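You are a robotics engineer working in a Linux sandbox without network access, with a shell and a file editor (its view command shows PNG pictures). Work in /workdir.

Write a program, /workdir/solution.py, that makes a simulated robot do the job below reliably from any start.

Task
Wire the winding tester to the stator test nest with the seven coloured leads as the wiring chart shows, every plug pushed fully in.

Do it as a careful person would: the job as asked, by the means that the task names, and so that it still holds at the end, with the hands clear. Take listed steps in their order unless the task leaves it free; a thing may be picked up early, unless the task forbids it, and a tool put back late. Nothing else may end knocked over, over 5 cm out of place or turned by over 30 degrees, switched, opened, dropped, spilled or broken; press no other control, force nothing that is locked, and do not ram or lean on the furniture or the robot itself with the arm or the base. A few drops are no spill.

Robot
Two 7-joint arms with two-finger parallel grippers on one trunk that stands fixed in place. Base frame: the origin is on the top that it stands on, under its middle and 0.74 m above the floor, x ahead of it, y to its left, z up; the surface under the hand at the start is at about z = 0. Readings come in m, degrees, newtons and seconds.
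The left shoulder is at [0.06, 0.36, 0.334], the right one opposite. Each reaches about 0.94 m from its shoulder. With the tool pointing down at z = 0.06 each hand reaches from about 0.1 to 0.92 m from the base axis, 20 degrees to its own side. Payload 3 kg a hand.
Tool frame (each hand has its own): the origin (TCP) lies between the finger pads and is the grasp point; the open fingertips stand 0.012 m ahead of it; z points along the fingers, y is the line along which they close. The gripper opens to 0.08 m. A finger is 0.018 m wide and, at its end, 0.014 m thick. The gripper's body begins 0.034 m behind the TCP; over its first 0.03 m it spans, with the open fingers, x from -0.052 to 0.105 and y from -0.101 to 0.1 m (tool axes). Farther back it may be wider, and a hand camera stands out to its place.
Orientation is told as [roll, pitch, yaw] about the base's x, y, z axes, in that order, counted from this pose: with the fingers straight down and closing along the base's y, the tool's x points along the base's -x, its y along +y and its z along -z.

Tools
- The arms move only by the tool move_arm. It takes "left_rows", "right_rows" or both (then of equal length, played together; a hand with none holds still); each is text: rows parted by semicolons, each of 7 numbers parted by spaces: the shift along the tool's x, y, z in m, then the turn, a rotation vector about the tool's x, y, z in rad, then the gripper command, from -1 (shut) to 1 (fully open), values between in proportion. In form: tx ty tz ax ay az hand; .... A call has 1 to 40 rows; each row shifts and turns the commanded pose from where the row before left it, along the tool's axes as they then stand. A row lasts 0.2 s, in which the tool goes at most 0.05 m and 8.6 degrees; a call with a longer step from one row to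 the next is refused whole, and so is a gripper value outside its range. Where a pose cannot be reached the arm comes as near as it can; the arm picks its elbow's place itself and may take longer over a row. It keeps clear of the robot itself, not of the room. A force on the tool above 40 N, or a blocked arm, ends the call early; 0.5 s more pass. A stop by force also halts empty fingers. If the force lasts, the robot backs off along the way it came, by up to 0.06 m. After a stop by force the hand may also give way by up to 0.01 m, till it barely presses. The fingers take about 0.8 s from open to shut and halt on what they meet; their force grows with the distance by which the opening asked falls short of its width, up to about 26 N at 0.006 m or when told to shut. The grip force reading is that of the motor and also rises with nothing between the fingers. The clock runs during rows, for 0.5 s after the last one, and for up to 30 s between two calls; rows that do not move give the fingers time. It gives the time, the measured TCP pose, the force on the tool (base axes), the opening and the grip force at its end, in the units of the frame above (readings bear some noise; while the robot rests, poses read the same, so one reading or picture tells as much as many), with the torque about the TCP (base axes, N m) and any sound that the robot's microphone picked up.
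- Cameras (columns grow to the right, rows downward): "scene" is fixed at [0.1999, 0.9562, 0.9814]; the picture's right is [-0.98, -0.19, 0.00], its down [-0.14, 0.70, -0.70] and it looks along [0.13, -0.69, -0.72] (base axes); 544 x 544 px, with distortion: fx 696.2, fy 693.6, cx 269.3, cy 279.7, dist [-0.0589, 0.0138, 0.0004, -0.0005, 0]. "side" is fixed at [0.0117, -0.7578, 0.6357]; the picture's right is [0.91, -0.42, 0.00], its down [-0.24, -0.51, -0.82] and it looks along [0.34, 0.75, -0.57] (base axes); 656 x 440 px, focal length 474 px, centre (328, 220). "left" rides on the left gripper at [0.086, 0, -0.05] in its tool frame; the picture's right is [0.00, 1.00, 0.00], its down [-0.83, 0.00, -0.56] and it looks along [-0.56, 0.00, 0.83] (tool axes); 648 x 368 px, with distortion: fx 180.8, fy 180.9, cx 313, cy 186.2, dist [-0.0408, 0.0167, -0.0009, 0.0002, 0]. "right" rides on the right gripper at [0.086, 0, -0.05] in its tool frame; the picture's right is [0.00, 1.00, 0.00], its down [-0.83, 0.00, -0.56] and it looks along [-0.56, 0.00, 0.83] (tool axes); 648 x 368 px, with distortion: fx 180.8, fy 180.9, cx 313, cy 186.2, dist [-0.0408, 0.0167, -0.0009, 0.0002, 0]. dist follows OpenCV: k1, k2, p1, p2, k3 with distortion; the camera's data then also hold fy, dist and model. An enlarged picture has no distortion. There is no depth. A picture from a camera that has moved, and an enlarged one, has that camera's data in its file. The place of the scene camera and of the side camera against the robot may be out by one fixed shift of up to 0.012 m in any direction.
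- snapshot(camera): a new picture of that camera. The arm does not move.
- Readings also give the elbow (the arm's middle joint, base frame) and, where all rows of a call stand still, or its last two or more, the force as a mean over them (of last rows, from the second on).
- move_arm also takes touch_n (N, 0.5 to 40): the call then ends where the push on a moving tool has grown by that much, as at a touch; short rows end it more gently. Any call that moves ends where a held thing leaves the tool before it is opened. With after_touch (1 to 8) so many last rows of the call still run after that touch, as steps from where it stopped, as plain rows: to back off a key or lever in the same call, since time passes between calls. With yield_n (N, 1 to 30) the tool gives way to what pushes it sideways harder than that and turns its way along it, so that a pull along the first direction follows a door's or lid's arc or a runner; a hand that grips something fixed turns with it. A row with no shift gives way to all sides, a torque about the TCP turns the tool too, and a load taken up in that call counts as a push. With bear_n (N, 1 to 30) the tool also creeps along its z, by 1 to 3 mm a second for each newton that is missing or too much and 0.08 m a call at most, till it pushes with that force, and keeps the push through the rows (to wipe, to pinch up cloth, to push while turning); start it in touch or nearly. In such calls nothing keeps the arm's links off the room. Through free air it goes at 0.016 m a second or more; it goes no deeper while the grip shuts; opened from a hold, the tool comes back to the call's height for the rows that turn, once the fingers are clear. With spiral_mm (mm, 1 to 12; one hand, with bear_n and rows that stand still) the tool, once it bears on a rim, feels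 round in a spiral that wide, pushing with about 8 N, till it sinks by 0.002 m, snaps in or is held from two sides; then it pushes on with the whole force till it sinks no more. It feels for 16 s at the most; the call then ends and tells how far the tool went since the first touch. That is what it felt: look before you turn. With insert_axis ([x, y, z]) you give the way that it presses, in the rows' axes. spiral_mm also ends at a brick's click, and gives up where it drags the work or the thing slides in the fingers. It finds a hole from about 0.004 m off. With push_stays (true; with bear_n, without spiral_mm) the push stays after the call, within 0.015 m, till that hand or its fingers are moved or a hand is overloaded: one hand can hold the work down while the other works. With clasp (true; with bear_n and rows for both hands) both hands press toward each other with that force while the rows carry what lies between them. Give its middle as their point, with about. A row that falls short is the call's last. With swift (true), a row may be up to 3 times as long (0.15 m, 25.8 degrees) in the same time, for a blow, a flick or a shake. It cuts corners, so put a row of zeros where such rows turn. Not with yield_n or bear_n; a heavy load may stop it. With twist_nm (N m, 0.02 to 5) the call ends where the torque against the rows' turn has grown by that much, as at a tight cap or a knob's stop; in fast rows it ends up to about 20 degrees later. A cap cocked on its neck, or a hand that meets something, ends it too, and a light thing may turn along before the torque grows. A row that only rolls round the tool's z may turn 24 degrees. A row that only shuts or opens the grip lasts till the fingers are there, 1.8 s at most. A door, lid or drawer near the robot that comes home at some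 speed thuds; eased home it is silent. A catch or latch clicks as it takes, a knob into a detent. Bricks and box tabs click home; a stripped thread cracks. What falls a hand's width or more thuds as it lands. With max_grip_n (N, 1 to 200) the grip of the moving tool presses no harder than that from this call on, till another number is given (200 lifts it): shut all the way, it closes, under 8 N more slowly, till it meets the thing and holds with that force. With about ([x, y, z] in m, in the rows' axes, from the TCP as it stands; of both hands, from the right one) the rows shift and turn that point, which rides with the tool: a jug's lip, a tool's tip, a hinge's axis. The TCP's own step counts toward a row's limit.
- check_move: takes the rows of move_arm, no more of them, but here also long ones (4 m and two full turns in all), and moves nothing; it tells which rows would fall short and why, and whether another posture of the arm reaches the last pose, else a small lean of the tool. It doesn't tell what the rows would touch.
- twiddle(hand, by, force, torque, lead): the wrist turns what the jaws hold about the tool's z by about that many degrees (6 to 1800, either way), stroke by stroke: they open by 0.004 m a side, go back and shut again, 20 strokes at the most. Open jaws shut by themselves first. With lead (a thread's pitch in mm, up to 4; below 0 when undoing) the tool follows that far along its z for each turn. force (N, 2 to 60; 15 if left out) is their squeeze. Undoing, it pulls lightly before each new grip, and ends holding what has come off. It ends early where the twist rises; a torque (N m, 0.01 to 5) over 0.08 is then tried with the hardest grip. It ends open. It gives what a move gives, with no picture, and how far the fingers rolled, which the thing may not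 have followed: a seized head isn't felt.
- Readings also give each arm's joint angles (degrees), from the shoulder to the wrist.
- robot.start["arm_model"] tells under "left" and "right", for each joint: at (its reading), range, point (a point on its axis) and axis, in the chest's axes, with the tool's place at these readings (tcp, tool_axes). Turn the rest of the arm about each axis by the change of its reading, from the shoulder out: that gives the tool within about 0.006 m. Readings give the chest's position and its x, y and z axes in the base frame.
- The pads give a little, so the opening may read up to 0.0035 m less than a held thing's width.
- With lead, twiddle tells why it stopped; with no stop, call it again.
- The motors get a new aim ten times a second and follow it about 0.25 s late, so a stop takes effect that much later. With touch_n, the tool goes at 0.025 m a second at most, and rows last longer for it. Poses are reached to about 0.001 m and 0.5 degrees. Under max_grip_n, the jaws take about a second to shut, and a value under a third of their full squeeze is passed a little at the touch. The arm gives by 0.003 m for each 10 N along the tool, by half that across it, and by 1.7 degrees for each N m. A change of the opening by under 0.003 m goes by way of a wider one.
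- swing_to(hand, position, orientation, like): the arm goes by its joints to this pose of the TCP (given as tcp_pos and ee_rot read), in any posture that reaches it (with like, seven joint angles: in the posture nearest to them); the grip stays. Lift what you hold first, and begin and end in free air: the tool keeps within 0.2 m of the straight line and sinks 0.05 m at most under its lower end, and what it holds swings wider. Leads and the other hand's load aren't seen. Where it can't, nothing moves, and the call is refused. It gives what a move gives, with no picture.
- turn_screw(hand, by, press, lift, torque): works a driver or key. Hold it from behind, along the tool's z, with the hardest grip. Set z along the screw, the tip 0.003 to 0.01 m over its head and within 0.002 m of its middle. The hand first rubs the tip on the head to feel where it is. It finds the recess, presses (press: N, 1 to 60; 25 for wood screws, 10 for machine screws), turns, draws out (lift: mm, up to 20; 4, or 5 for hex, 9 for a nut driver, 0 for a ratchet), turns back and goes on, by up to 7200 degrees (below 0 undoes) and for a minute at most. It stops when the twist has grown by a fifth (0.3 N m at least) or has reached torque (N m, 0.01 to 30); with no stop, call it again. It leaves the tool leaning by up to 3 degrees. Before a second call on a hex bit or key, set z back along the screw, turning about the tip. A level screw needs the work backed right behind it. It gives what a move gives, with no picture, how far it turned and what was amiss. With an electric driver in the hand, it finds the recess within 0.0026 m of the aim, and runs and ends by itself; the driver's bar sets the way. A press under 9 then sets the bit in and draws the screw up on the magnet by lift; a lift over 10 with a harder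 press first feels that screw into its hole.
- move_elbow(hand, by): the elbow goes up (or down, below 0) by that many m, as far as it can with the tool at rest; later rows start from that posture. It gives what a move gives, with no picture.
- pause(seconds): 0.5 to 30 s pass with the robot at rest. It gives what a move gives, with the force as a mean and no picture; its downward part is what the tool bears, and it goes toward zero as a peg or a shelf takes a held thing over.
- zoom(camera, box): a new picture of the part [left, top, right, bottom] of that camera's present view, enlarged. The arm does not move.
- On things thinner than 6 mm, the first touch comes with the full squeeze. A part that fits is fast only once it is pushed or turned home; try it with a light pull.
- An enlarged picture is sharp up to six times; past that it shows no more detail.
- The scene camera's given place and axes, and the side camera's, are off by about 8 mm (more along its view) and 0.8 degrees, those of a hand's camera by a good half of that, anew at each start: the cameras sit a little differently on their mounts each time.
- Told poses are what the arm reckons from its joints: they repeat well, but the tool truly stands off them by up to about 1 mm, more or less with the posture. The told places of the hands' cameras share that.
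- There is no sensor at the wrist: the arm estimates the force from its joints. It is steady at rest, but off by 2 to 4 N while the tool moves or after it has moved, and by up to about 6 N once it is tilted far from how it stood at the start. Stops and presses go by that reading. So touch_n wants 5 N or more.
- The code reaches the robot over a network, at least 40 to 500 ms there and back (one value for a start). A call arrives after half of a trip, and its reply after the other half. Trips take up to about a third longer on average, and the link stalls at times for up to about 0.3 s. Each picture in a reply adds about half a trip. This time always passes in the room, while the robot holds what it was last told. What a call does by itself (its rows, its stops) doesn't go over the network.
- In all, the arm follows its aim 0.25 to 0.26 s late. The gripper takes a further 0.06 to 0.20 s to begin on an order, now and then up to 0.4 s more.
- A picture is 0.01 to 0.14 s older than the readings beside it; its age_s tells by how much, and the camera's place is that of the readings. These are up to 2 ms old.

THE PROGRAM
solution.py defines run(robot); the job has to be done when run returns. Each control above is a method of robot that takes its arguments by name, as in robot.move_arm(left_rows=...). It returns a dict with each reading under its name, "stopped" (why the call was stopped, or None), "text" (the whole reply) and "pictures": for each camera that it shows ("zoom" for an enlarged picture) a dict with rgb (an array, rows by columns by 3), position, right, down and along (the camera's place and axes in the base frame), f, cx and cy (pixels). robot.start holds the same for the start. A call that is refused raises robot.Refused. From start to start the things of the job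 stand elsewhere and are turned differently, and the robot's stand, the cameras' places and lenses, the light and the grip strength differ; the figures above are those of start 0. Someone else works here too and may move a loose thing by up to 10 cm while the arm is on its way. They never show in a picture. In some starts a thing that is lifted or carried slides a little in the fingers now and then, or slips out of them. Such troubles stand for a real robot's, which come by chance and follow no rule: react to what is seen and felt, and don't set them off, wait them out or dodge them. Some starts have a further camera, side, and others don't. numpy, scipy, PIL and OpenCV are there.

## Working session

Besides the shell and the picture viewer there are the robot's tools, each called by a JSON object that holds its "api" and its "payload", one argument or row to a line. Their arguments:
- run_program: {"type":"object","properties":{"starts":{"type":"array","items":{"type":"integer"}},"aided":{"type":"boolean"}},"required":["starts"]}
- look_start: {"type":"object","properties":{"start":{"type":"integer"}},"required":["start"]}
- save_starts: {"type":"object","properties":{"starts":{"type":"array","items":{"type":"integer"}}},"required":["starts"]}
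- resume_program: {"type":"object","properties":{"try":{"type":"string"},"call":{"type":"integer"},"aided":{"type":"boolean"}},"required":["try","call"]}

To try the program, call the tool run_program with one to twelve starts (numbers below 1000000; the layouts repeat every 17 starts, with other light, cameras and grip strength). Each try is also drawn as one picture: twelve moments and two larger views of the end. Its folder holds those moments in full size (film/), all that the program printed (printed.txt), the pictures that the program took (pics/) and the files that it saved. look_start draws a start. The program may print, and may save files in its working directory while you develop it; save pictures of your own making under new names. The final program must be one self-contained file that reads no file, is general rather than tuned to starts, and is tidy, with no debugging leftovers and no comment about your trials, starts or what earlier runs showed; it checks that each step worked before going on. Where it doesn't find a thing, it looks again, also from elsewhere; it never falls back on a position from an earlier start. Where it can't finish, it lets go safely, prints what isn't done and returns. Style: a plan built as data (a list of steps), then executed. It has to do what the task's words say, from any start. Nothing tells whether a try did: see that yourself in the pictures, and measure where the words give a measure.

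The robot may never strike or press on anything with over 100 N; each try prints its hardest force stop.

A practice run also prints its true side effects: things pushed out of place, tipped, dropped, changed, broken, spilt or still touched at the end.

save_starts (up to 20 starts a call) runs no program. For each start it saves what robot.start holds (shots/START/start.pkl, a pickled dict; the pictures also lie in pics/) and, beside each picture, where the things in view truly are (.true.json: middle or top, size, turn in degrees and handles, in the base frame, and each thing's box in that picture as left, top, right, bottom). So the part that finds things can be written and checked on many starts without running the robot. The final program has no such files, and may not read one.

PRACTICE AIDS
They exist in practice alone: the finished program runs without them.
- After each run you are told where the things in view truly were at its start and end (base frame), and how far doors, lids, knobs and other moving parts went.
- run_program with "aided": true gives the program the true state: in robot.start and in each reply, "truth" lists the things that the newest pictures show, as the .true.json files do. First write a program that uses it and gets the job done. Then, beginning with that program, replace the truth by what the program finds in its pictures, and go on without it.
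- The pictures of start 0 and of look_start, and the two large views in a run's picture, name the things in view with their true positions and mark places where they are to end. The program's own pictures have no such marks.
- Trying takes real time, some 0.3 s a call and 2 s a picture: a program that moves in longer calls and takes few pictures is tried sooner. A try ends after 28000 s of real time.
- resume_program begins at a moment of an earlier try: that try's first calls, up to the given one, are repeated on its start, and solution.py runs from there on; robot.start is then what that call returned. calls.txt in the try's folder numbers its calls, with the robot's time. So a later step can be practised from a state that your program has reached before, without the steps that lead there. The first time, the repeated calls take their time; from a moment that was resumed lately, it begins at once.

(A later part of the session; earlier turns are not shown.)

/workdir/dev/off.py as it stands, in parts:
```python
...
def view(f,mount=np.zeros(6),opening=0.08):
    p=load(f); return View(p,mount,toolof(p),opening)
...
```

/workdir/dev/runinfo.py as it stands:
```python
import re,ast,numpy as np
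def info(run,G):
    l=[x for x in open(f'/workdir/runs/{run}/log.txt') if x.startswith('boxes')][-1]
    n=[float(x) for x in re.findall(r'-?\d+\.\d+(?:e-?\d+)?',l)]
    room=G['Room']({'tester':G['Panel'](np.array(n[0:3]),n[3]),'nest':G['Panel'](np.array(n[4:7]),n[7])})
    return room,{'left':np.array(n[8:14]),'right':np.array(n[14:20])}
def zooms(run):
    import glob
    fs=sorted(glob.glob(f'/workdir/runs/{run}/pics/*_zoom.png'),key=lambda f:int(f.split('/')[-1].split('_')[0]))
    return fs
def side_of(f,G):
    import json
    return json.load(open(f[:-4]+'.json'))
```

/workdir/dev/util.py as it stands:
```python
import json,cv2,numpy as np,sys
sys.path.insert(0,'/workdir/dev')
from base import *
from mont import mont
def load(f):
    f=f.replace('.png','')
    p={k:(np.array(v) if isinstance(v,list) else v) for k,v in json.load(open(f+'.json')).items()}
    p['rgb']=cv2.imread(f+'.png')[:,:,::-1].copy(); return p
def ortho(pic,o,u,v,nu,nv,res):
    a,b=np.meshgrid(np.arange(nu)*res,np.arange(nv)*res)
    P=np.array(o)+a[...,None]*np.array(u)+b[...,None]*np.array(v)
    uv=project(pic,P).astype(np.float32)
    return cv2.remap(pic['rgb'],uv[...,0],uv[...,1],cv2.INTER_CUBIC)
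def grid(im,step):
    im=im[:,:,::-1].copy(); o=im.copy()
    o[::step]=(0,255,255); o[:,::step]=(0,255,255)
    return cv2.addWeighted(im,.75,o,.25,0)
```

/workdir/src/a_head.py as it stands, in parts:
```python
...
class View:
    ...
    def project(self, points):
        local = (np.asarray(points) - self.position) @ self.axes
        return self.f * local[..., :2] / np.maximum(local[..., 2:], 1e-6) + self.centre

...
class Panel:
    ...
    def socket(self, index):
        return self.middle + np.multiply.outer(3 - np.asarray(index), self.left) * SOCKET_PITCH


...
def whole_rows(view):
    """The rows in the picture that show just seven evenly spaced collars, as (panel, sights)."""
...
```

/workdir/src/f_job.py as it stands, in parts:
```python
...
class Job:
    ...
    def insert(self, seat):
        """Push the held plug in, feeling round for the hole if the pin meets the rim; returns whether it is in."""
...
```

```bash
cd /workdir; sed -n 1,370p src/f_job.py
```

```text
# ---------------------------------------------------------------- the job

GRIP_BACK, GRIP_HEIGHT, GRIP_PITCH = 0.0235, 0.0185, -16.0
CARRY_HEIGHT, HOVER_HEIGHT, TRAVEL_HEIGHT = 0.088, 0.115, 0.165
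STANDOFF, MARGIN = PIN_LENGTH + 0.008, 0.007
BESIDE_PLUG = 0.019  # the opening at which the fingers fit between neighbouring plugs
TUG = 12  # newtons; a lead that pulls back harder has caught on something
ATTEMPTS, ROUNDS, TIME_LIMIT = 5, 4, 5000


def plug_grip(face, yaw):
    """The tool pose that holds a level plug by the rear of its body."""
    return Pose(face - GRIP_BACK * heading(yaw) + (GRIP_HEIGHT - PLUG_RADIUS) * UP, yaw, GRIP_PITCH)


def is_plug(width):
    return 0.0105 < width < 0.0138


@dataclass
class End:
    """A loose end: its plug (None if hidden), and the lead's course with the run from the plug's face."""
    colour: str
    plug: Plug
    course: np.ndarray
    run: np.ndarray


@dataclass
class Hold:
    """A grip on a loose end, `run` from its face, with the hand turned from the lead's way by flip and skew."""
    end: End
    pose: Pose
    opening: float
    run: float
    flip: float = 0.0
    skew: float = 0.0
    whole: bool = False  # whether to lift the whole lead and lay both its ends anew


class Job:
    """The steps of the plan and what they have found out."""

    def __init__(self, robot):
        self.hands = {side: Hand(robot, side) for side in SIGN}
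        self.hand = self.hands["left"]
        self.room = self.map = self.held = self.last_release = None
        self.order = COLOURS
        self.bad_spots = {colour: [] for colour in COLOURS}
        self.setbacks = 0
        self.random = np.random.default_rng(0)

    def out_of_time(self):
        return self.hand.reply["time_s"] > TIME_LIMIT

    # ------------------------------------------------------------ moving about

    def travel(self, hand, goal):
        """To a pose by way of a height that is clear of everything on the bench."""
        here = hand.pose
        hand.go(here.at_height(max(here.at[2], TRAVEL_HEIGHT)), goal.at_height(max(goal.at[2], TRAVEL_HEIGHT)), goal)

    def rise(self, hand, **guard):
        """Up into free air, and ahead of the shoulders; returns why the arm stopped early, or None."""
        x, y, z = hand.pose.at
        if z > 0.27:
            return None
        return hand.move(hand.pose.at_height(max(z, TRAVEL_HEIGHT)), replace(hand.pose, at=[max(x, 0.28), y, 0.29]), **guard)

    def park(self, hand):
        goal = Pose([0.32, 0.62 * hand.sign, 0.42])
        if np.linalg.norm(hand.pose.at - goal.at) > 0.02:
            self.rise(hand)
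            hand.go(goal)

    def use(self, hand):
        """Give this hand the bench to itself."""
        self.park(self.hands[OTHER[hand.side]])
        self.hand = hand

    def free(self, hand, *path, margin=MARGIN):
        """Whether the hand keeps within its range and off all obstacles along the path."""
        if max(hand.strain(pose) for pose in path) > 1 or self.room.clearance(path[0], path[-1]) < margin:
            return False
        poses = hand.steps(path, 0.03, 15)
        return max(hand.strain(pose) for pose in poses) <= 1 and self.room.clearance(*poses) >= margin

    def approach(self, hand):
        """Give this hand the bench and bring it in over it."""
        self.use(hand)
        if abs(hand.pose.at[1]) > 0.6:
            self.travel(hand, Pose([0.35, 0.2 * hand.sign, 0.31]))

    def descend(self, grip):
        """Lower the open fingers to what they are to grip."""
        self.hand.go(grip.moved(0.022 * UP))
        self.hand.move(grip, step=0.004, touch_n=12)
        if self.hand.pose.at[2] > grip.at[2] + 0.006:
            raise Trouble("the fingers came down on something")

    def let_go(self):
        """After a step that went wrong: free the hands of any lead and lift them clear."""
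        hand, here = self.hand, self.hand.pose
        if self.held:
            for back in (0, 0.05, 0.1):
                above = here.moved(-back * self.room.front.inward)
                low = above.at_height(min(here.at[2], 0.045))
                if self.room.clearance(above, low) > 0.003:
                    hand.move(above, low, step=0.02, touch_n=TUG)
                    self.shed()
                    break
        elif self.last_release:
            self.unhook(*self.last_release)
        self.held = None
        self.hand.grip(max(self.hand.opening, BESIDE_PLUG))
        self.rise(self.hand)

    # ------------------------------------------------------------ looking

    def overlook(self, place):
        """A picture of the bench from each hand, the two held to the left and right of a place."""
        views, nudge = [], self.random.uniform(-1, 1, 3) * [0.015, 0.04, 0.01] * min(self.setbacks, 3)
        for hand in (self.hand, self.hands[OTHER[self.hand.side]]):
            self.rise(hand)
            hand.swing(Pose(place + nudge + [0, 0.21 * hand.sign, 0.31], 0, 20))
            log("swung", hand.side, hand.reply["time_s"], hand.read("joint angles"))  #dbg
            views.append(hand.look(hand.pose.at * LEVEL - [0.045, 0, 0], 1.55))
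        return views

    def find_boxes(self):
        """Find both rows of sockets; the nest is the green box."""
        rough = [row for view in self.overlook(np.array([0.33, 0, 0])) for row in find_rows(view)]
        guesses = [panel.middle for _, panel in sorted(rough, key=lambda row: -row[0])]
        guesses += [np.array([0.45, y, SOCKET_HEIGHT]) for y in (0.1, -0.1, 0.28, -0.28)]
        rows = []
        for (back, z), guess in product(((0.1, 0.15), (0.07, 0.16), (0.15, 0.15)), guesses):
            if len(rows) < 2 and all(np.linalg.norm(guess - panel.middle) > 0.15 for _, panel in rows):
                self.use(self.hands["left" if guess[1] < 0 else "right"])
                self.hand.opening = 0.025
                self.travel(self.hand, Pose([guess[0] - back, np.clip(guess[1], -0.26, 0.26), z], 0, -15))
                view = self.hand.look(guess, 1.9)
                for panel, _ in whole_rows(view):
                    if all(np.linalg.norm(panel.middle - known.middle) > 0.2 for _, known in rows):
                        rows.append((greenness(view, panel), panel))
                log("rows", guess, rows)  #dbg
        rows.sort(key=lambda row: row[0])
        if len(rows) != 2 or rows[1][0] - rows[0][0] < 0.1:
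            raise Trouble("the sockets of the tester and the nest are not in view")
        self.room = Room({"tester": rows[0][1], "nest": rows[1][1]})

    def view_sockets(self, hand):
        """Pictures of the sockets within easy reach from several sides, then one of each whole row."""
        room, views = self.room, []
        self.use(hand)
        self.rise(hand)
        hand.swing(Pose([0.35, 0.1 * hand.sign, 0.31], 0, 10))
        hand.opening = 0.025
        aside = np.clip(room.aside(np.array([0.45, -0.1 * hand.sign, 0])), -0.16, 0.16)
        stations = [(room.place(0, aside + along * hand.sign, SOCKET_HEIGHT), *stance) for along, *stance in (
            (0, 0, 25, 0.09, 0.19), (0, -40, -15, 0.14, 0.15), (0, 0, -15, 0.1, 0.13), (0.1, 30, -15, 0.14, 0.15))]
        stations += [(panel.middle, 0, 0, 0.07 + 0.004 * self.setbacks, 0.155)
                     for panel in sorted(room.panels.values(), key=lambda panel: hand.sign * panel.middle[1])]
        for target, yaw, pitch, back, z in stations:
            yaw = room.front.yaw + yaw * hand.sign
            pose = Pose(target - back * heading(yaw), yaw, pitch).at_height(z)
            if hand.strain(pose) < 0.9:
                hand.go(pose) if views else self.travel(hand, pose)
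                views.append((hand.side, hand.look(target, 2.0)))
        return views

    def calibrate(self):
        """Place the sockets and the hand cameras exactly, starting from the rows that show whole."""
        views = [view for hand in (self.hand, self.hands[OTHER[self.hand.side]]) for view in self.view_sockets(hand)]
        panels = self.room.panels
        sightings = [(side, view, box, sights) for side, view in views for row, sights in whole_rows(view)
                     for box in panels if np.linalg.norm(row.middle - panels[box].middle) < 0.06]
        for reach in (0.007, 0.003, None):
            log("sighted", " ".join(s[0][0] + s[2][0] + str(len(s[3])) for s in sightings))  #dbg
            if {record[k] for record in sightings if len(record[3]) == 7 for k in (0, 2)} != {*SIGN, *LABELS}:
                raise Trouble("the sockets do not show in the pictures")
            panels, mounts, misfit = adjust(sightings, panels)
            sightings = reach and [(side, view, box, sights) for (side, view), box in product(views, panels)
                                   if (sights := sight_sockets(view, panels[box], reach))]
        log("boxes", panels, mounts, misfit)  #dbg
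        if misfit > 0.0006:
            raise Trouble("the pictures of the sockets do not agree")
        self.room = Room(panels)
        for side, hand in self.hands.items():
            hand.mount = mounts[side]

    def survey(self):
        """Map the bench in front of the boxes."""
        views = self.overlook(self.room.place(-0.118, 0))
        self.map = Map(views, self.room, self.room.place(-0.17, 0), np.array([0.27, 0.6]), 0.001)
        self.map.shown = []  #dbg

    def loose_ends(self, colour):
        """The ends of a lead that are not plugged in, as far as the map shows them."""
        count, anchor, ends = len(self.room.open_boxes(colour)), self.room.anchor(colour), []
        for plug in self.map.plugs(colour, count + 1):
            cable = self.map.trace(colour, plug.point(-PLUG_LENGTH), plug.yaw + 180)
            if len(cable) > (4 if plug.score > 0.8 else 15):
                run = PLUG_LENGTH + TRACE_STEP * np.arange(-5, len(cable))
                ends.append(End(colour, plug, np.r_[plug.point(-run[:5, None]) * LEVEL, cable], run))
        if not ends and anchor is not None:
            cable = self.map.trace(colour, self.map.flatten(anchor), self.room.front.yaw + 180)
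            if len(cable) > 12:
                run = PLUG_LENGTH + CABLE_LENGTH - TRACE_STEP * np.arange(len(cable))
                ends.append(End(colour, None, cable[::-1], run[::-1]))
        self.map.shown += ends[:count]  #dbg
        return ends[:count]

    def close_look(self, point):
        return Map([self.hand.look(point, 3)], self.room, point, np.array([0.06, 0.06]), 0.0005)

    def find_leads(self):
        """Sort the leads, those nearest to the boxes first: the ones that are in will come to lie over them."""
        self.survey()
        depths = {colour: [self.room.depth(end.course).mean() for end in self.loose_ends(colour)] for colour in COLOURS}
        self.order = sorted(COLOURS, key=lambda colour: -max(depths[colour], default=0))
        log("order", self.order, dump(self.map))  #dbg

    # ------------------------------------------------------------ making the plugs easy to get at

    def spread_leads(self):
        """While no plug is in yet, lay the plugs that the hand could not get at later where it can."""
        shifts = dict.fromkeys(COLOURS, 0)
        while hold := self.next_to_spread([colour for colour in COLOURS if shifts[colour] < 3]):
            shifts[hold.end.colour] += 1
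            self.shift(hold)

    def next_to_spread(self, colours):
        """A hold on the first of these leads with a plug that would be hemmed in when its turn comes."""
        self.survey()
        for count, colour in enumerate(self.order):
            if colour in colours:
                later, ends = Room(self.room.panels, self.order[:count]), self.loose_ends(colour)
                awkward = [end for end in ends if self.hemmed_in(end, later)]
                if awkward or len(ends) == 1:
                    log("== spread", colour, self.hand.reply["time_s"], [e.plug for e in ends], len(awkward), dump(self.map))  #dbg
                    if hold := self.choose_hold(awkward, ends):
                        return hold
        return None

    def hemmed_in(self, end, room):
        """Whether the hand would not fit at a plug, or the only hand that reaches its socket could not grip it."""
        grip, hands = plug_grip(end.plug.face, end.plug.yaw), self.hands_for(end)
        return (room.depth(end.plug.face) > -0.165 and room.clearance(grip) < MARGIN + 0.004
                or len(hands) == 1 and hands[0].strain(grip) > 0.95)

    def holds(self, end):
        """Ways to grip a loose end by its plug or its cable, as (cost, hold)."""
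        bench, anchor = self.map, self.room.anchor(end.colour)
        yaws, others = bearing(-np.gradient(end.course, axis=0)), bench.others(end.colour) + 2 * bench.bulky(end.colour)
        own = bench.mean(cv2.dilate(bench.shares[end.colour], disc(3)), end.course, yaws, [-8, -4, 0, 4, 8], [0])
        on_plug = end.run < BODY_LENGTH - 0.008
        on_cable = (end.run > PLUG_LENGTH + 0.01) & (end.run < CABLE_LENGTH - (0 if anchor is None else 0.05))
        hanging = np.min([np.full(len(yaws), 0.04), *(plug.distance(end.course) for plug in self.room.plugs(0.11))], axis=0)
        for skew in (0, -28, 28, -52, 52, -65, 65):
            opening = 0.015 + 0.022 * np.tan(np.radians(abs(skew)))
            mess = np.where(on_plug, *(bench.mean(others, end.course, yaws + skew, range(-10, 11, 4), np.linspace(-half, half, 25))
                                       for half in (500 * opening + 21, 500 * opening + 16)))
            costs = (np.where(on_plug, 0.03, end.run) + 2 * mess + 2.2 * (opening - 0.015) + 0.2 * (1 - own)
                     + 5 * (0.04 - hanging) + 0.04 * self.setbacks * self.random.random(len(yaws)))
            usable = np.flatnonzero((on_cable | on_plug & (abs(skew) < 40)) & (own > 0.4))
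            for k, flip, (pitch, z) in product(usable, (0, 180), ((0, 0.0132), (GRIP_PITCH, 0.0152))):
                pose = Pose(end.course[k], yaws[k] + skew + flip, pitch).at_height(z)
                yield (costs[k] + 0.0001 * flip - 0.0005 * pitch,
                       Hold(end, pose, opening + 0.011 * on_plug[k], end.run[k], flip, skew))

    def choose_hold(self, ends, whole_by=()):
        """The best hold on one of the ends, or near one of `whole_by` for the whole lead; None if there is none."""
        holds = [option for end in ends for option in self.holds(end)]
        holds += [(cost + (0.14 if len(ends) == 1 else -0.03), replace(hold, whole=True))
                  for end in whole_by for cost, hold in self.holds(end) if hold.run < 0.12]
        options = [(cost + 0.05 * hand.strain(hold.pose), hand, hold) for cost, hold in holds for hand in self.hands.values()]
        limit, placeless = 0.9, set()
        for _, hand, hold in sorted(options, key=lambda option: option[0]):
            above = hold.pose.at_height(TRAVEL_HEIGHT)
            kind = (hand.side, id(hold.end), hold.flip, hold.whole, round(hold.run / 0.06))
            if (kind not in placeless and hand.strain(hold.pose) < limit
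                    and self.free(hand, hold.pose, above, margin=MARGIN + 0.003)):
                if not any(self.resting_places(hand, hold)):
                    placeless.add(kind)
                    continue
                self.approach(hand)
                if hand.can(above, hold.pose):
                    return hold
                limit -= 0.05
        return None

    def shift(self, hold):
        """Lift a loose end and lay it where the fingers can get at the plug."""
        hand, colour = self.hand, hold.end.colour
        log("shift", hand.side, hold.pose, round(hold.run, 3), hold.flip, hold.skew, hold.whole)  #dbg
        hand.opening = hold.opening
        grip = self.find_cable(hold)
        if not self.free(hand, grip, grip.at_height(HOVER_HEIGHT), margin=MARGIN - 0.003):
            raise Trouble(f"the {colour} lead is out of the hand's reach")
        hand.go(grip.at_height(HOVER_HEIGHT))
        self.descend(grip)
        self.held, self.last_release, width = colour, None, hand.grip(0)
        log("cable grip", width, hand.pose.at - grip.at)  #dbg
        if width < 0.0012:
            raise Trouble(f"the fingers missed the {colour} lead")
        self.lay_down(replace(hold, pose=hand.pose))

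    def find_cable(self, hold):
        """The hold's pose, set on the lead as close pictures show it: two for a cable, which may arch above the bench."""
        hand, colour, grip = self.hand, hold.end.colour, hold.pose
        yaw, on_cable = grip.yaw - hold.skew, hold.run > PLUG_LENGTH
        levels, half_width = (np.arange(0.002, 0.04, 0.0015), 2.5) if on_cable else ([PLUG_RADIUS], 6)
        shifts, heights, turns = (a.ravel() for a in np.meshgrid(np.arange(-0.025, 0.0251, 0.0005), levels, range(-18, 19, 9)))
        places = grip.at * LEVEL + shifts[:, None] * heading(yaw + 90) + heights[:, None] * UP

        def likeness():
            bench = self.close_look(grip.at * LEVEL)
            dump(bench, None, "close")  #dbg
            return bench.mean(bench.shares[colour], bench.flatten(places, bench.views[0]), yaw + turns,
                              range(-10, 11, 4), np.linspace(-half_width, half_width, 5))

        above = grip.at_height(0.135)
        self.travel(hand, above)
        scores = likeness()
        if on_cable:
            hand.move(max((above.moved(aside * heading(yaw + 90)) for aside in (0.045, -0.045)),
                          key=lambda pose: min(self.room.clearance(pose), 0.03) - 0.03 * hand.strain(pose)))
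            scores = (scores + likeness()) / 2
        scores = scores - 4 * abs(shifts) - 3 * heights
        best = scores.argmax()
        log("cable", shifts[best], heights[best], scores[best])  #dbg
        if scores[best] < 0.3:
            raise Trouble(f"the {colour} lead is no longer there")
        return replace(grip, at=places[best]).at_height(max(grip.at[2], heights[best] + 0.006))

    def awkwardness(self, colour, faces, yaws):
        """How bad it would be for the plug to lie at each of these places, once all sockets are filled."""
        room, bench = Room(self.room.panels, COLOURS), self.map
        palms = np.array([faces - back * heading(yaws) + side * heading(yaws + 90) + 0.04 * UP
                          for back, side in ((0.03, -0.105), (0.03, -0.05), (0.03, 0), (0.03, 0.05), (0.03, 0.105), (0.14, 0))])
        plugs, cables = (cv2.blur(image, (9, 9)) for image in (bench.bulky(colour), bench.others(colour)))
        return (4 * np.maximum(0.04 - room.distance(palms).min(0), 0) + 0.3 * np.maximum(room.depth(faces) + 0.13, 0)
                + 1.5 * bench.mean(plugs + 0.15 * cables, faces, yaws, range(-50, 21, 10), range(-40, 41, 10))
                + 0.3 * bench.mean(plugs, faces, yaws, range(-200, -59, 10), [-8, 0, 8]))

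    def resting_places(self, hand, hold):
        """Places where the fingers could get at a held end's plug, as (place, the hand's path), the best first."""
        room, start, end, run, flip = self.room, hold.pose, hold.end, hold.run, hold.flip
        face, anchor = end.plug.face if end.plug else end.course[0], room.anchor(end.colour)
        depths, asides, yaws = (a.ravel() for a in np.meshgrid(
            np.arange(-0.28, -0.03, 0.012), np.arange(-0.46, 0.461, 0.02), start.yaw - flip + np.arange(-90, 91, 10.0)))
        spots, heights = room.place(depths, asides), np.full(len(yaws), np.clip(run + 0.015, CARRY_HEIGHT, 0.24))
        if anchor is None:
            anchor, leash = start.at, np.inf
        else:
            traced = end.run[-1] - run + np.linalg.norm(end.course[-1] - anchor)
            leash = min(traced - 0.02, PLUG_LENGTH + CABLE_LENGTH - run - 0.035)
        spare = leash ** 2 - np.sum(((spots - anchor) * LEVEL) ** 2, axis=1)
        heights = np.minimum(heights, anchor[2] + np.sqrt(np.maximum(spare, 0)))

        # A plug that is not lifted off the bench trails behind the hand.
        trails = np.minimum(np.clip(1.3 * (run - heights), 0, run), np.linalg.norm((face - spots) * LEVEL, axis=1))
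        yaws = np.where(trails > 0.03, bearing(face - spots), yaws)
        faces = spots + trails[:, None] * heading(yaws)
        drops = faces - np.minimum(0.8 * run, trails + 0.11)[:, None] * heading(yaws)
        tops = np.where(trails[:, None] > 0.03, spots, faces - min(0.8 * run, 0.04) * heading(yaws)) + heights[:, None] * UP
        fars = faces - (LEAD_LENGTH - 0.02) * heading(yaws)
```

```bash
cd /workdir; sed -n 371,730p src/f_job.py
```

```text
        costs = (self.awkwardness(end.colour, faces, yaws) + 0.15 * np.linalg.norm((faces - face) * LEVEL, axis=1)
                 + 0.0002 * abs(wrap(yaws + flip - start.yaw)) + 0.02 * self.setbacks * self.random.random(len(yaws)))
        for spot in self.bad_spots[end.colour][-6:]:
            costs += 0.04 * ramp(np.linalg.norm(faces - spot, axis=1), 0.08, 0)
        if len(room.open_boxes(end.colour)) == 2:
            leftward = np.sign(room.aside(face) - room.aside(end.course[-1]))
            costs[leftward * (room.aside(faces) - room.aside(fars if hold.whole else end.course[-1])) < -0.05] = np.inf
        if hold.whole:
            costs += self.awkwardness(end.colour, fars, yaws + 180)
            costs[(depths > -0.1) | (abs(room.depth(fars) + 0.19) > 0.09) | (abs(room.aside(fars)) > 0.46)] = np.inf
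        else:
            # The springy cable keeps the plug only where it points on along the rest of the lead.
            behind = end.course[np.argmin(abs(end.run - run - 0.25))]
            shortening = np.linalg.norm((start.at - behind) * LEVEL) - np.linalg.norm(drops - behind, axis=1)
            costs += 0.0012 * abs(wrap(yaws - bearing(drops - behind))) + 0.4 * (run > PLUG_LENGTH) * np.maximum(shortening, 0)
            costs += 0.5 * np.maximum(np.linalg.norm(faces - end.course[-1], axis=1) - end.run[-1], 0)
            costs[(spare < 0) | (np.linalg.norm(drops - anchor, axis=1) > leash)] = np.inf

        # A cable is let go while it hangs: pressed onto the bench, it would spring up over the finger pads.
        low = 0.026 if run < PLUG_LENGTH else np.clip(0.02 + 0.5 * run, 0.05, 0.11)
        takers = self.hands_for(end)
        for k in np.argsort(costs)[:min(np.isfinite(costs).sum(), 4000)]:
            hoist = [fars[k] + 0.03 * heading(yaws[k]) + (LEAD_LENGTH - run) * UP] if hold.whole else []
            path = [start.at_height(max(start.at[2], 0.07)),
                    *(Pose(at, yaws[k] + flip, start.pitch if run < PLUG_LENGTH else 0)
                      for at in (*hoist, tops[k], drops[k] + min(low, heights[k]) * UP, drops[k] + 0.14 * UP))]
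            if (max(hand.strain(pose) for pose in path[1:]) < 0.9 and abs(hand.unwound(path[1]).yaw - hand.unwound(start).yaw) < 150
                    and any(self.at_ease(taker, end, faces[k], yaws[k]) for taker in takers)
                    and self.room.clearance(*path[1:]) > MARGIN and self.free(hand, *path, margin=MARGIN - 0.004)):
                self.chosen = round(costs[k], 3), faces[k], yaws[k]  #dbg
                yield faces[k], path

    def at_ease(self, hand, end, face, yaw):
        """Whether a hand could take the plug of a loose end to its socket from about this place."""
        grips = [plug_grip(face, yaw + skew) for skew in (0, -12, 12)]
        return (all(hand.strain(grip) < 0.8 for grip in grips) and self.room.clearance(*grips) > MARGIN + 0.01
                and self.route(hand, grips[0], end) is not None)

    def lay_down(self, hold):
        hand = self.hand
        for place, path in islice(self.resting_places(hand, hold), 40):
            if hand.can(*path):
                break
        else:
            raise Trouble(f"there is no place for the {self.held} lead")
        self.bad_spots[self.held] += [hold.end.course[0], place]
        log("lay", *self.chosen, *path[1:-1])  #dbg
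        guard = {"touch_n": TUG} if self.room.filled else {}
        hand.go(*path[:-2], step=0.022, angle=6, **guard)
        hand.go(path[-2], step=0.012, **guard)
        if hold.run > PLUG_LENGTH:
            self.shed()
        else:
            self.held = None
            hand.grip(0.035)

    def shed(self):
        """Open wide and rise; slip out from under a cable that is seen or felt to stay on a finger."""
        # The robot's own white parts can pass for the white lead.
        hand, colours = self.hand, [self.held, *(colour for colour in COLOURS if colour not in (self.held, "white"))]
        self.held = None
        hand.grip(FULL_OPENING)
        above = hand.pose.at_height(0.14)
        for ahead, guess in ((0.03, 1), (-0.02, -1), (0.03, -1), (-0.02, 1)):
            hand.move(hand.pose.at_height(0.14), step=0.02, touch_n=TUG)
            self.last_release = hand, above
            side = hanging_side(hand.look(hand.pose.at, 2), self.room, colours)
            log("shed", ahead, side, hand.pose.at)  #dbg
            if not side and not (self.room.filled and self.rise(hand, touch_n=TUG)):
                return
            if not side: log("FELT", hand.pose, hand.read("ft_force"), hand.reply["stopped"])  #dbg
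            self.swerve(hand, side or guess, ahead)

    def swerve(self, hand, side, ahead):
        """Lay a cable that hangs on one finger on the bench, and draw that finger out sideways."""
        for back in (0, 0.04, -0.04, 0.08, -0.08):
            above = hand.pose.at_height(0.14).moved(-back * self.room.front.inward)
            low = above.at_height(0.035)
            beside = low.moved(0.05 * side * heading(low.yaw + 90) + ahead * heading(low.yaw))
            if self.free(hand, above, low, beside, beside.at_height(0.14), margin=0.003):
                hand.move(above, low, beside, beside.at_height(0.14), step=0.01, touch_n=TUG)
                log("swerve", back, hand.pose, hand.reply["stopped"])  #dbg
                return

    def unhook(self, hand, pose):
        """Go back to where a cable was let go and swerve to either side, in case it hangs on the hand unseen."""
        log("unhook", hand.side, pose)  #dbg
        self.last_release = None
        self.use(hand)
        hand.opening = FULL_OPENING
        for side in (1, -1):
            self.travel(hand, pose)
            self.swerve(hand, side, 0.03)

    # ------------------------------------------------------------ plugging in

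    def connect(self, colour):
        """Plug in both ends of a lead, first shifting an end whose plug the fingers cannot get at."""
        for count in range(7):
            if not self.room.open_boxes(colour) or self.out_of_time():
                break
            self.survey()
            ends = self.loose_ends(colour)
            log("==", colour, self.hand.reply["time_s"], [(e.plug, len(e.course)) for e in ends], dump(self.map))  #dbg
            if not ends:
                raise Trouble(f"the {colour} lead is not in view")
            # A socket that only one hand reaches comes first, while the lead can still be laid anywhere.
            ends = [end for end in ends if len(self.hands_for(end)) == 1 and self.setbacks % 2 == 0] or ends
            stubborn = count == 0 and self.setbacks % 3 == 2
            if not stubborn and (end := self.choose_plug(ends)):
                self.plug_in(end)
            elif hold := self.choose_hold(ends):
                self.shift(hold)
            else:
                raise Trouble(f"neither hand can get at the {colour} lead")
        if self.room.open_boxes(colour):
            raise Trouble(f"the {colour} lead does not come to lie where its plug can be gripped")

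    def box_for(self, end):
        """The box that a loose end goes to: the lead's left end to the left one."""
        room = self.room
        leftward = room.aside(end.course[0]) - room.aside(end.course[-1])
        return max(room.open_boxes(end.colour), key=lambda box: leftward * room.aside(room.panels[box].middle))

    def ready_pose(self, end):
        """Where the hand holds an end's plug right in front of its socket."""
        panel = self.room.panels[box := self.box_for(end)]
        return plug_grip(self.room.socket(end.colour, box) - STANDOFF * panel.inward, panel.yaw)

    def hands_for(self, end):
        """The hands that reach an end's socket."""
        strains = {hand: hand.strain(self.ready_pose(end)) for hand in self.hands.values()}
        return [hand for hand, strain in strains.items() if strain <= max(0.95, min(strains.values()))]

    def lies_free(self, bench, plug):
        """Whether nothing lies over a plug, and no other plug where the fingers go beside it."""
        beside = bench.mean(bench.bulky(plug.colour), plug.face, plug.yaw,
                            range(-36, -11, 3), [*range(-28, -9, 2), *range(10, 29, 2)])[0]
        over = bench.mean(bench.others(plug.colour), plug.face, plug.yaw, range(-44, 1, 2), [-3, 0, 3])[0]
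        log("lies", plug.colour, round(beside, 3), round(over, 3))  #dbg
        return beside < 0.03 and over < 0.06

    def route(self, hand, grip, end):
        """The way from a plug on the bench to the air in front of its socket, or None."""
        room, anchor, ready = self.room, self.room.anchor(end.colour), self.ready_pose(end)
        if hand not in self.hands_for(end) or not self.free(hand, grip, grip.at_height(TRAVEL_HEIGHT), margin=MARGIN + 0.002):
            return None
        # Lanes along the panels, by depth and the hand's pitch; the last one passes the hand's own shoulder.
        lanes = [(-0.19, GRIP_PITCH), (-0.15, GRIP_PITCH), (-0.13, GRIP_PITCH), (-0.1, GRIP_PITCH), (-0.09, 2)]
        for z, (depth, pitch) in product((CARRY_HEIGHT, 0.135), lanes if anchor is None else lanes[2:]):
            lifted = grip.at_height(z)
            entry, before = (replace(pose, at=room.place(depth, room.aside(pose.at), z), pitch=pitch) for pose in (grip, ready))
            if anchor is not None and np.linalg.norm(entry.at - anchor) > CABLE_LENGTH - 0.02:
                entry = entry.moved((lifted.at - entry.at) / 2 + 0.1 * (anchor - entry.at) * LEVEL)
            entries = [lifted] * int(room.depth(grip.at) < depth) + [entry, replace(entry, yaw=ready.yaw)]
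            for path in ([lifted, entry, before, ready.at_height(CARRY_HEIGHT)] for entry in entries):
                if self.free(hand, *path):
                    return path
        return None

    def choose_plug(self, ends):
        """An end whose plug can be taken as it lies, or None; the hand for it is brought in."""
        options = []
        for end, hand in product((end for end in ends if end.plug and self.lies_free(self.map, end.plug)), self.hands.values()):
            grip = plug_grip(end.plug.face, end.plug.yaw)
            if path := self.route(hand, grip, end):
                swing = abs(hand.unwound(grip).yaw - hand.unwound(path[-1]).yaw)
                cost = (hand.strain(grip) + 2 * hand.strain(path[-1]) + swing / 100 - 8 * self.room.depth(grip.at)
                        + self.setbacks * self.random.random())
                options.append((cost, hand, end, [grip.at_height(TRAVEL_HEIGHT), grip, *path]))
        for _, hand, end, path in sorted(options, key=lambda option: option[0]):
            self.approach(hand)
            if hand.can(*path):
                return end
        return None

    def pick(self, plug):
        """Look at a plug from close by and grip it."""
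        hand = self.hand
        hand.opening = 0.025
        self.travel(hand, plug_grip(plug.face, plug.yaw).at_height(HOVER_HEIGHT))
        for _ in range(3):
            bench = self.close_look(plug.point(-0.016))
            seen = min(bench.plugs(plug.colour, 2), default=None, key=lambda p: np.linalg.norm(p.face - plug.face))
            log("hover", plug, seen, truth(hand, plug.colour), dump(bench, seen, "close"))  #dbg
            if seen is None or abs(wrap(seen.yaw - plug.yaw)) > 45:
                raise Trouble(f"the {plug.colour} plug is no longer there")
            seen.face = seen.point(-0.003)
            settled = np.linalg.norm(seen.face - plug.face) < 0.008 and abs(wrap(seen.yaw - plug.yaw)) < 8
            plug, grip = seen, plug_grip(seen.face, seen.yaw)
            if not self.free(hand, grip, grip.at_height(HOVER_HEIGHT), margin=MARGIN - 0.002):
                raise Trouble(f"the {plug.colour} plug is out of the hand's reach")
            hand.go(grip.at_height(HOVER_HEIGHT))
            if settled:
                break
        self.lies_free(bench, plug)  #dbg
        self.descend(grip)
        self.held, self.last_release, width = plug.colour, None, hand.grip(0)
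        log("grip", width, hand.pose.at - grip.at, hand.read("ft_force"), hand.read("joint angles"))  #dbg
        if not is_plug(width):
            raise Trouble(f"the fingers did not close on the {plug.colour} plug alone")
        return grip

    def plug_in(self, end):
        """Take a plug to its socket, push it in and see that it sits."""
        hand, room, colour, box, ready = self.hand, self.room, end.colour, self.box_for(end), self.ready_pose(end)
        planned = self.route(hand, plug_grip(end.plug.face, end.plug.yaw), end)
        grip = self.pick(end.plug)
        path = self.route(hand, grip, end) or [grip.at_height(planned[0].at[2]), *planned]
        log("route", hand.side, *path[1:3])  #dbg
        guard = {} if room.anchor(colour) is None else {"touch_n": TUG}
        hand.go(path[0], step=0.02, **guard)
        hand.go(*path[1:], step=0.03, angle=6, **guard)
        hand.go(ready, step=0.012, **guard)
        hand.look(hand.pose.at, 4)  #dbg
        log("held", held_truth(hand, colour), hand.read("width"), hand.read("ft_force"), hand.reply["time_s"])  #dbg
        if not is_plug(hand.read("width")):
            raise Trouble(f"the {colour} plug slipped in the fingers")
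        if not self.insert(ready.moved(STANDOFF * room.panels[box].inward)):
            hand.go(ready.moved(-0.01 * room.panels[box].inward), path[-2], step=0.02)
            self.lay_down(Hold(replace(end, plug=Plug(colour, hand.pose.at, 0)), hand.pose, 0, GRIP_BACK))
            raise Trouble(f"the {colour} plug does not go into socket {label(colour, box)}")
        room.filled.add((colour, box))
        self.leave_plug()
        self.inspect(box, LABELS[box].index(label(colour, box)))

    def push(self, seat, force):
        """Push the held plug along its axis till it resists; returns how far it is then short of its seat."""
        hand, inward = self.hand, heading(seat.yaw)
        hand.move(seat.moved(0.010 * inward), step=0.0015, touch_n=force)
        log("push", bool(hand.reply["stopped"]), hand.pose.at - seat.at, hand.read("ft_force"), hand.reply.get("heard"), hand.read("width"))  #dbg
        return self.shortfall(seat)

    def shortfall(self, seat):
        """How far the held plug is from its seat; the spring of its pin snaps as it gets there."""
        return 0 if "snap" in str(self.hand.reply.get("heard")) else (seat.at - self.hand.pose.at) @ heading(seat.yaw)

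    def insert(self, seat):
        """Push the held plug in, feeling round for the hole if the pin meets the rim; returns whether it is in."""
        hand, inward = self.hand, heading(seat.yaw)
        short = self.push(seat, 18)
        if short > 0.007:
            hand.go(seat.moved(-(short + 0.003) * inward))
            hand.move(hand.pose, hand.pose, bear_n=18, spiral_mm=6, insert_axis=list(inward @ hand.pose.axes))
            short = self.shortfall(seat)
            log("spiral", hand.pose.at - seat.at, str(hand.reply["stopped"])[:20], hand.reply.get("heard"))  #dbg
            if 0 < short < 0.011:
                # The plug sits askew in the fingers; back on the socket's axis, the pin turns it straight.
                hand.move(seat.moved(-short * inward), step=0.001)
                short = self.push(seat, 22)
        return -0.006 < short < 0.008

    def leave_plug(self):
        """Let go of a plug in its socket and lift the fingers out from between its neighbours."""
        hand, inward, self.held = self.hand, heading(self.hand.pose.yaw), None
        hand.release_pressing(0.002 * inward, BESIDE_PLUG)
        log("release", hand.pose.at, hand.reply["stopped"], hand.reply.get("heard"), hand.read("width"))  #dbg
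        hand.go(hand.pose.moved(0.02 * UP), step=0.01)
        hand.go(hand.pose.moved(0.1 * UP - 0.01 * inward))

    # ------------------------------------------------------------ checking

    def gaps(self, box, index):
        """Look down on the plugs about a socket; returns how far each stands out, by colour."""
        panel, gaps = self.room.panels[box], {}
        target = panel.socket(index) - 0.03 * panel.inward
        above = Pose(target + 0.04 * panel.inward, panel.yaw, 12).at_height(0.19)
        if self.hand.strain(above) > 0.95:
            self.approach(self.hands[OTHER[self.hand.side]])
        if not self.hand.can(self.hand.pose, above):
            self.rise(self.hand)
            self.hand.swing(Pose(above.at - 0.12 * panel.inward, panel.yaw).at_height(0.31))
        self.travel(self.hand, above)
        view = self.hand.look(target, 4)
        for colour in COLOURS:
            if (colour, box) in self.room.filled and abs(LABELS[box].index(label(colour, box)) - index) <= 2:
                gaps[colour] = plug_gap(view, panel, self.room.socket(colour, box), colour)
        log("gaps", box, {c: g and round(float(g) * 1000, 1) for c, g in gaps.items()})  #dbg
        self.room.filled -= {(colour, box) for colour, gap in gaps.items() if gap is None}
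        gaps = {colour: gap for colour, gap in gaps.items() if gap is not None}
        flush = min(sorted(gaps.values())[(len(gaps) - 1) // 2], 0.0012) if gaps else 0
        return {colour: gap - flush for colour, gap in gaps.items()}

    def inspect(self, box, index):
        """Press home the plugs about a socket that stand out, and strike off those that are not in it."""
        pressed = []
        while True:
            gaps = self.gaps(box, index)
            proud = [colour for colour, gap in gaps.items() if gap > (0.0006, 0.001, 0.001, 1)[pressed.count(colour)]]
            if not proud:
                break
            pressed.append(proud[0])
            self.press(proud[0], box, gaps[proud[0]])
        for colour, gap in gaps.items():
            if gap > 0.0015:
                raise Trouble(f"the {colour} plug does not go fully into socket {label(colour, box)}")

    def press(self, colour, box, gap):
        """Grip a plug that stands out of its socket and push it home."""
        hand, panel = self.hand, self.room.panels[box]
        seat = plug_grip(self.room.socket(colour, box), panel.yaw).moved(-0.003 * UP)
        grip = seat.moved(-min(gap, PIN_LENGTH - 0.003) * panel.inward)
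        hand.opening = BESIDE_PLUG
        hand.go(grip.at_height(0.15))
        self.descend(grip)
        log("press", colour, box, gap)  #dbg
        if is_plug(hand.grip(0)):
            self.push(seat, 26)
        self.leave_plug()

    def inspect_box(self, box):
        """See that every plug on a box is still in, and fully."""
        panel = self.room.panels[box]
        self.approach(min(self.hands.values(), key=lambda hand: hand.strain(plug_grip(panel.middle, panel.yaw))))
        for index in (1.5, 4.5):
            self.inspect(box, index)

    def withdraw(self):
        for hand in (self.hand, self.hands[OTHER[self.hand.side]]):
            self.park(hand)


# ---------------------------------------------------------------- the plan

def execute(job, plan):
    """Carry out the steps in turn, each anew after a setback; returns the troubles of those that did not work."""
    troubles = []
    for step, *details in plan:
        for job.setbacks in range(ATTEMPTS):
            try:
                step(job, *details)
                break
            except (Trouble, job.hand.robot.Refused) as trouble:
                log("TROUBLE", trouble)  #dbg
                with suppress(Trouble, job.hand.robot.Refused):
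                    job.let_go()
                if job.setbacks == ATTEMPTS - 1 or job.out_of_time():
                    troubles.append(str(trouble))
                    break
    return troubles


def run(robot):
    job = Job(robot)
    troubles = execute(job, [(Job.find_boxes,)]) or execute(job, [(Job.calibrate,)])
    if not troubles:
        execute(job, [(Job.find_leads,), (Job.spread_leads,)])
        for _ in range(ROUNDS):
            plan = [(Job.connect, colour) for colour in job.order] + [(Job.inspect_box, box) for box in LABELS]
            troubles = execute(job, plan)
            if not troubles and len(job.room.filled) == 2 * len(CHART) or job.out_of_time():
                break
    troubles += execute(job, [(Job.withdraw,)])
    troubles += [f"the {colour} lead is not in socket {label(colour, box)} of the {box}"
                 for colour, box in product(COLOURS, LABELS) if not job.room or (colour, box) not in job.room.filled]
    print("\n".join(f"Not done: {trouble}." for trouble in troubles) or "All seven leads are in, every plug fully.")
```

```bash
cd /workdir; cat /tmp/r36.py; echo ------; cat dev/fake2.py; echo -----; cat /tmp/patch.py; echo ----; cat /tmp/sh2.py
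```

```text
import sys,ast,os; sys.path.insert(0,'/workdir/dev')
from off import *
import runinfo
exec(open('/tmp/old_rows.py').read())
runs=sorted(os.path.basename(r) for r in glob.glob('/workdir/runs/019_*')+glob.glob('/workdir/runs/020_*')+['018_start%d'%s for s in (30,27,17,19,20,21,24,25,26)])
for run in runs[int(sys.argv[1])::2]:
    room,m=runinfo.info(run,globals())
    fs=runinfo.zooms(run); ls=[ast.literal_eval(l) for l in open(f'/workdir/runs/{run}/looks.txt')]
    o=n=''; worst=0
    for f,l in zip(fs,ls):
        if l[0] not in ('find_boxes','view_sockets','calibrate'): continue
        v=view(f,opening=l[6])
        def ids(rows):
            out=set()
            for p,_ in rows:
                d={b:np.linalg.norm(p.middle-q.middle) for b,q in room.panels.items()}; b=min(d,key=d.get)
                out.add(b[0] if abs(p.middle[1]-room.panels[b].middle[1])<0.02 and d[b]<0.03 else 'X')
            return ''.join(sorted(out)) or '-'
        sep=' ' if l[0]!='find_boxes' else ','
        o+=ids(old_rows(v))+sep; n+=ids(whole_rows(v))+sep
    print(run[1:].replace('_start',' '),np.round([m['left'][2]*1000,m['right'][2]*1000]).astype(int),o,'|',n if n!=o else 'same')
------
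import sys,ast; sys.path.insert(0,'/workdir/dev')
from fake import *
def job_at(run,start,mapname,filled):
    room,mounts=runinfo.info(run,globals())
    fs=runinfo.zooms(run); ls=[ast.literal_eval(l) for l in open(f'/workdir/runs/{run}/looks.txt')]
    ov=[(f,l) for f,l in zip(fs,ls) if l[0]=='overlook'][2:]
    k=0
    for l in open(f'/workdir/runs/{run}/log.txt'):
        if l.startswith('swung'): k+=1
        if mapname in l: break
    views=[view(f,mounts[l[1]],l[6]) for f,l in ov[k-4:k-2]]
    room.filled=set(filled)
    j=Job(R(start)); j.room=room; j.map=Map(views,room,room.place(-0.17,0),np.array([0.27,0.6]),0.001); j.map.shown=[]
    j.survey=lambda:None
    def approach(h): j.hand=h
    j.approach=approach
    for h in j.hands.values(): h.can=lambda *p:True; h.go=lambda *p,**k:None; h.grip=lambda o:0
    j.shed=lambda:None
    return j
def step(j,colour):
    t=time.time(); ends=j.loose_ends(colour); log('==',colour,[e.plug for e in ends],[[h.side for h in j.hands_for(e)] for e in ends])
    ends=[e for e in ends if len(j.hands_for(e))==1] or ends
    if e:=j.choose_plug(ends): log('  take',j.hand.side,e.plug,j.box_for(e),j.route(j.hand,plug_grip(e.plug.face,e.plug.yaw),e)[1:3])
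    elif hold:=j.choose_hold(ends):
        log('  hold',j.hand.side,hold.pose,hold.run,hold.flip,hold.skew); put(j.hand,hold.pose); j.held=colour; j.lay_down(hold)
    else: log('  nothing')
    print('  t %.1f'%(time.time()-t))
both=lambda *cs:[(c,b) for c in cs for b in LABELS]
if __name__=='__main__':
    off.log=lambda *a: None if a[0]=='lies' else log(*a)
    step(job_at('011_start13',13,'map_028',both('black','orange')),'blue')
    step(job_at('011_start11',11,'map_076',both(*[c for c in COLOURS if c!='white'])+[('white','tester')]),'white')
    step(job_at('011_start5',5,'map_757',both('red','yellow','blue','green')+[(c,'tester') for c in ('white','black','orange')]),'black')
    step(job_at('011_start10',10,'map_045',both('black','blue')+[('orange','nest')]),'orange')
    j=job_at('011_start5',5,'map_001',[]); j.find_leads(); left=list(COLOURS)
    while True:
        t=time.time(); hold=j.next_to_spread(left)
        if not hold: break
        left.remove(hold.end.colour); log('  hold',j.hand.side,hold.pose,hold.run,hold.flip,hold.skew,hold.whole); put(j.hand,hold.pose); j.held=hold.end.colour; j.lay_down(hold); print('  t %.1f'%(time.time()-t))
-----
import re
def sub(path, old, new):
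    s = open(path).read()
    assert s.count(old) == 1, (path, s.count(old), old)
    open(path, 'w').write(s.replace(old, new))
def method(path, name, new):
    s = open(path).read()
    m = re.search(r'    def %s\(.*?(?=\n    def |\n    # ---|\n\n\n)' % name, s, re.S)
    assert m, name
    tail = '\n' if m.group(0).endswith('\n') else ''
    open(path, 'w').write(s[:m.start()] + new.strip('\n') + tail + s[m.end():])
J, H, M, R = '/workdir/src/f_job.py', '/workdir/src/b_hand.py', '/workdir/src/d_map.py', '/workdir/src/c_room.py'
----
import sys,re,glob; sys.path.insert(0,'/workdir/dev')
from shifts import *
S=[]
for pat in ('018_*','019_*','020_*'):
    for s in shifts(pat):
        if s['spread'] or s['n']!=1 or 'ahead' not in s: continue
        L=open(f"/workdir/runs/{pat[:4]}start{s['run']}/log.txt").read().split('\n')
        col=None; anchor=None
        for l in L[:s['line']]:
            if l.startswith('=='): col=l.split()[1]
            if l.startswith('release') and col==s['col'] and anchor is None: anchor=[0.403,float(re.findall(r'-?\d+\.\d+',l)[1])]
        if anchor is None: continue
        d=np.array(s['aim'])-anchor; s['dist']=np.hypot(*d); s['rad']=np.degrees(np.arctan2(d[1],d[0])); s['off']=wrap(s['yaw']-s['rad'])
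        b=s['before'][0]; s['bd']=np.hypot(b[0]-anchor[0],b[1]-anchor[1]); s['turn']=wrap(s['yaw']-b[2]); s['miss']=np.hypot(s['ahead'],s['side']); s['id']=pat[:3]+s['run']
        S.append(s)
print(len(S))
def tab(T,key,edges):
    for lo,hi in zip(edges,edges[1:]):
        U=[s for s in T if lo<=abs(s[key])<hi]
        if U: print('  ',key,lo,hi,'n',len(U),'ok',sum(s['res']=='hover' for s in U),'|dyaw|',np.round(np.percentile([abs(s['dyaw']) for s in U],[50,80])),'miss',np.round(np.percentile([s['miss'] for s in U],[50,80]),3))
for name,T in (('plug',[s for s in S if s['len']<.04]),('short',[s for s in S if .04<s['len']<.16]),('long',[s for s in S if s['len']>=.16])):
    print(name,len(T)); tab(T,'dist',[0,.2,.25,.3,.35,.4,.6]); tab(T,'off',[0,15,30,45,70,181]); tab(T,'turn',[0,15,30,45,70,181])
T=[s for s in S if .04<s['len']<.16]
A=np.array([[s['off'],s['turn'],s['turn']*(0.45-s['dist'])] for s in T]); y=np.array([s['dyaw'] for s in T])
for cols in ([0],[1],[0,1],[2],[0,2]):
    c=np.linalg.lstsq(A[:,cols],np.clip(y,-90,90),rcond=None)[0]; print(cols,c,np.std(y),np.percentile(abs(y-A[:,cols]@c),[50,80]))
```

```bash
cd /workdir; cat > /tmp/x.py <<'E'
import sys,ast,os; sys.path.insert(0,'/workdir/dev')
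from off import *
import runinfo
for run in ('018_start19','020_start42'):
    room,m=runinfo.info(run,globals())
    fs=runinfo.zooms(run); ls=[ast.literal_eval(l) for l in open(f'/workdir/runs/{run}/looks.txt')]
    print(run,m)
    for f,l in zip(fs,ls):
        if l[0] not in ('find_boxes','view_sockets','calibrate'): continue
        v=view(f,opening=l[6])
        for p,sights in whole_rows(v):
            d={b:np.linalg.norm(p.middle-q.middle) for b,q in room.panels.items()}; b=min(d,key=d.get)
            v2=view(f,m[l[1]],l[6])
            err=np.abs(v2.project(room.panels[b].socket(np.arange(7)))-np.array([s for _,s in sights])).max()
            print(' ',l[0],l[1],b,np.round(p.middle-room.panels[b].middle,3),'px',round(err,1))
E
python3 /tmp/x.py
```

```text
018_start19 {'left': array([ 0.003 , -0.003 ,  0.0043,  0.0111, -0.0006,  0.005 ]), 'right': array([-0.0029, -0.0012, -0.0043,  0.006 ,  0.002 ,  0.0043])}
  find_boxes right tester [0.002 0.003 0.   ] px 0.8
  find_boxes left nest [ 0.007 -0.003  0.   ] px 0.4
  find_boxes left nest [ 0.007 -0.003  0.   ] px 0.4
  find_boxes left nest [ 0.008 -0.005  0.   ] px 0.6
  find_boxes left nest [ 0.01  -0.006  0.   ] px 0.6
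  calibrate left nest [ 0.01  -0.021  0.   ] px 0.9
  calibrate left tester [0.012 0.006 0.   ] px 0.4
  calibrate left tester [ 0.012 -0.006  0.   ] px 0.3
  calibrate right tester [-0.     0.004  0.   ] px 0.8
  calibrate right tester [0.002 0.003 0.   ] px 0.6
  calibrate right tester [ 0.004 -0.     0.   ] px 0.5
  calibrate right nest [ 0.006 -0.001  0.   ] px 0.4
  calibrate right nest [0.004 0.003 0.   ] px 0.4
020_start42 {'left': array([ 0.0012, -0.0012, -0.0036, -0.0021, -0.0035, -0.0019]), 'right': array([-0.0075,  0.0061,  0.0006, -0.0088,  0.0023, -0.0013])}
  find_boxes right tester [-0.01   0.007  0.   ] px 0.5
  find_boxes left nest [ 0. -0.  0.] px 0.1
  view_sockets left nest [0. 0. 0.] px 0.4
  view_sockets left tester [ 0.    -0.002  0.   ] px 0.1
  view_sockets left nest [ 0.    -0.001  0.   ] px 0.2
  view_sockets left tester [ 0. -0.  0.] px 0.3
  view_sockets right tester [-0.012  0.006  0.   ] px 0.3
  view_sockets right nest [-0.012  0.023  0.   ] px 0.9
  view_sockets right tester [-0.01   0.007  0.   ] px 0.2
  view_sockets right nest [-0.01   0.007  0.   ] px 0.4
```

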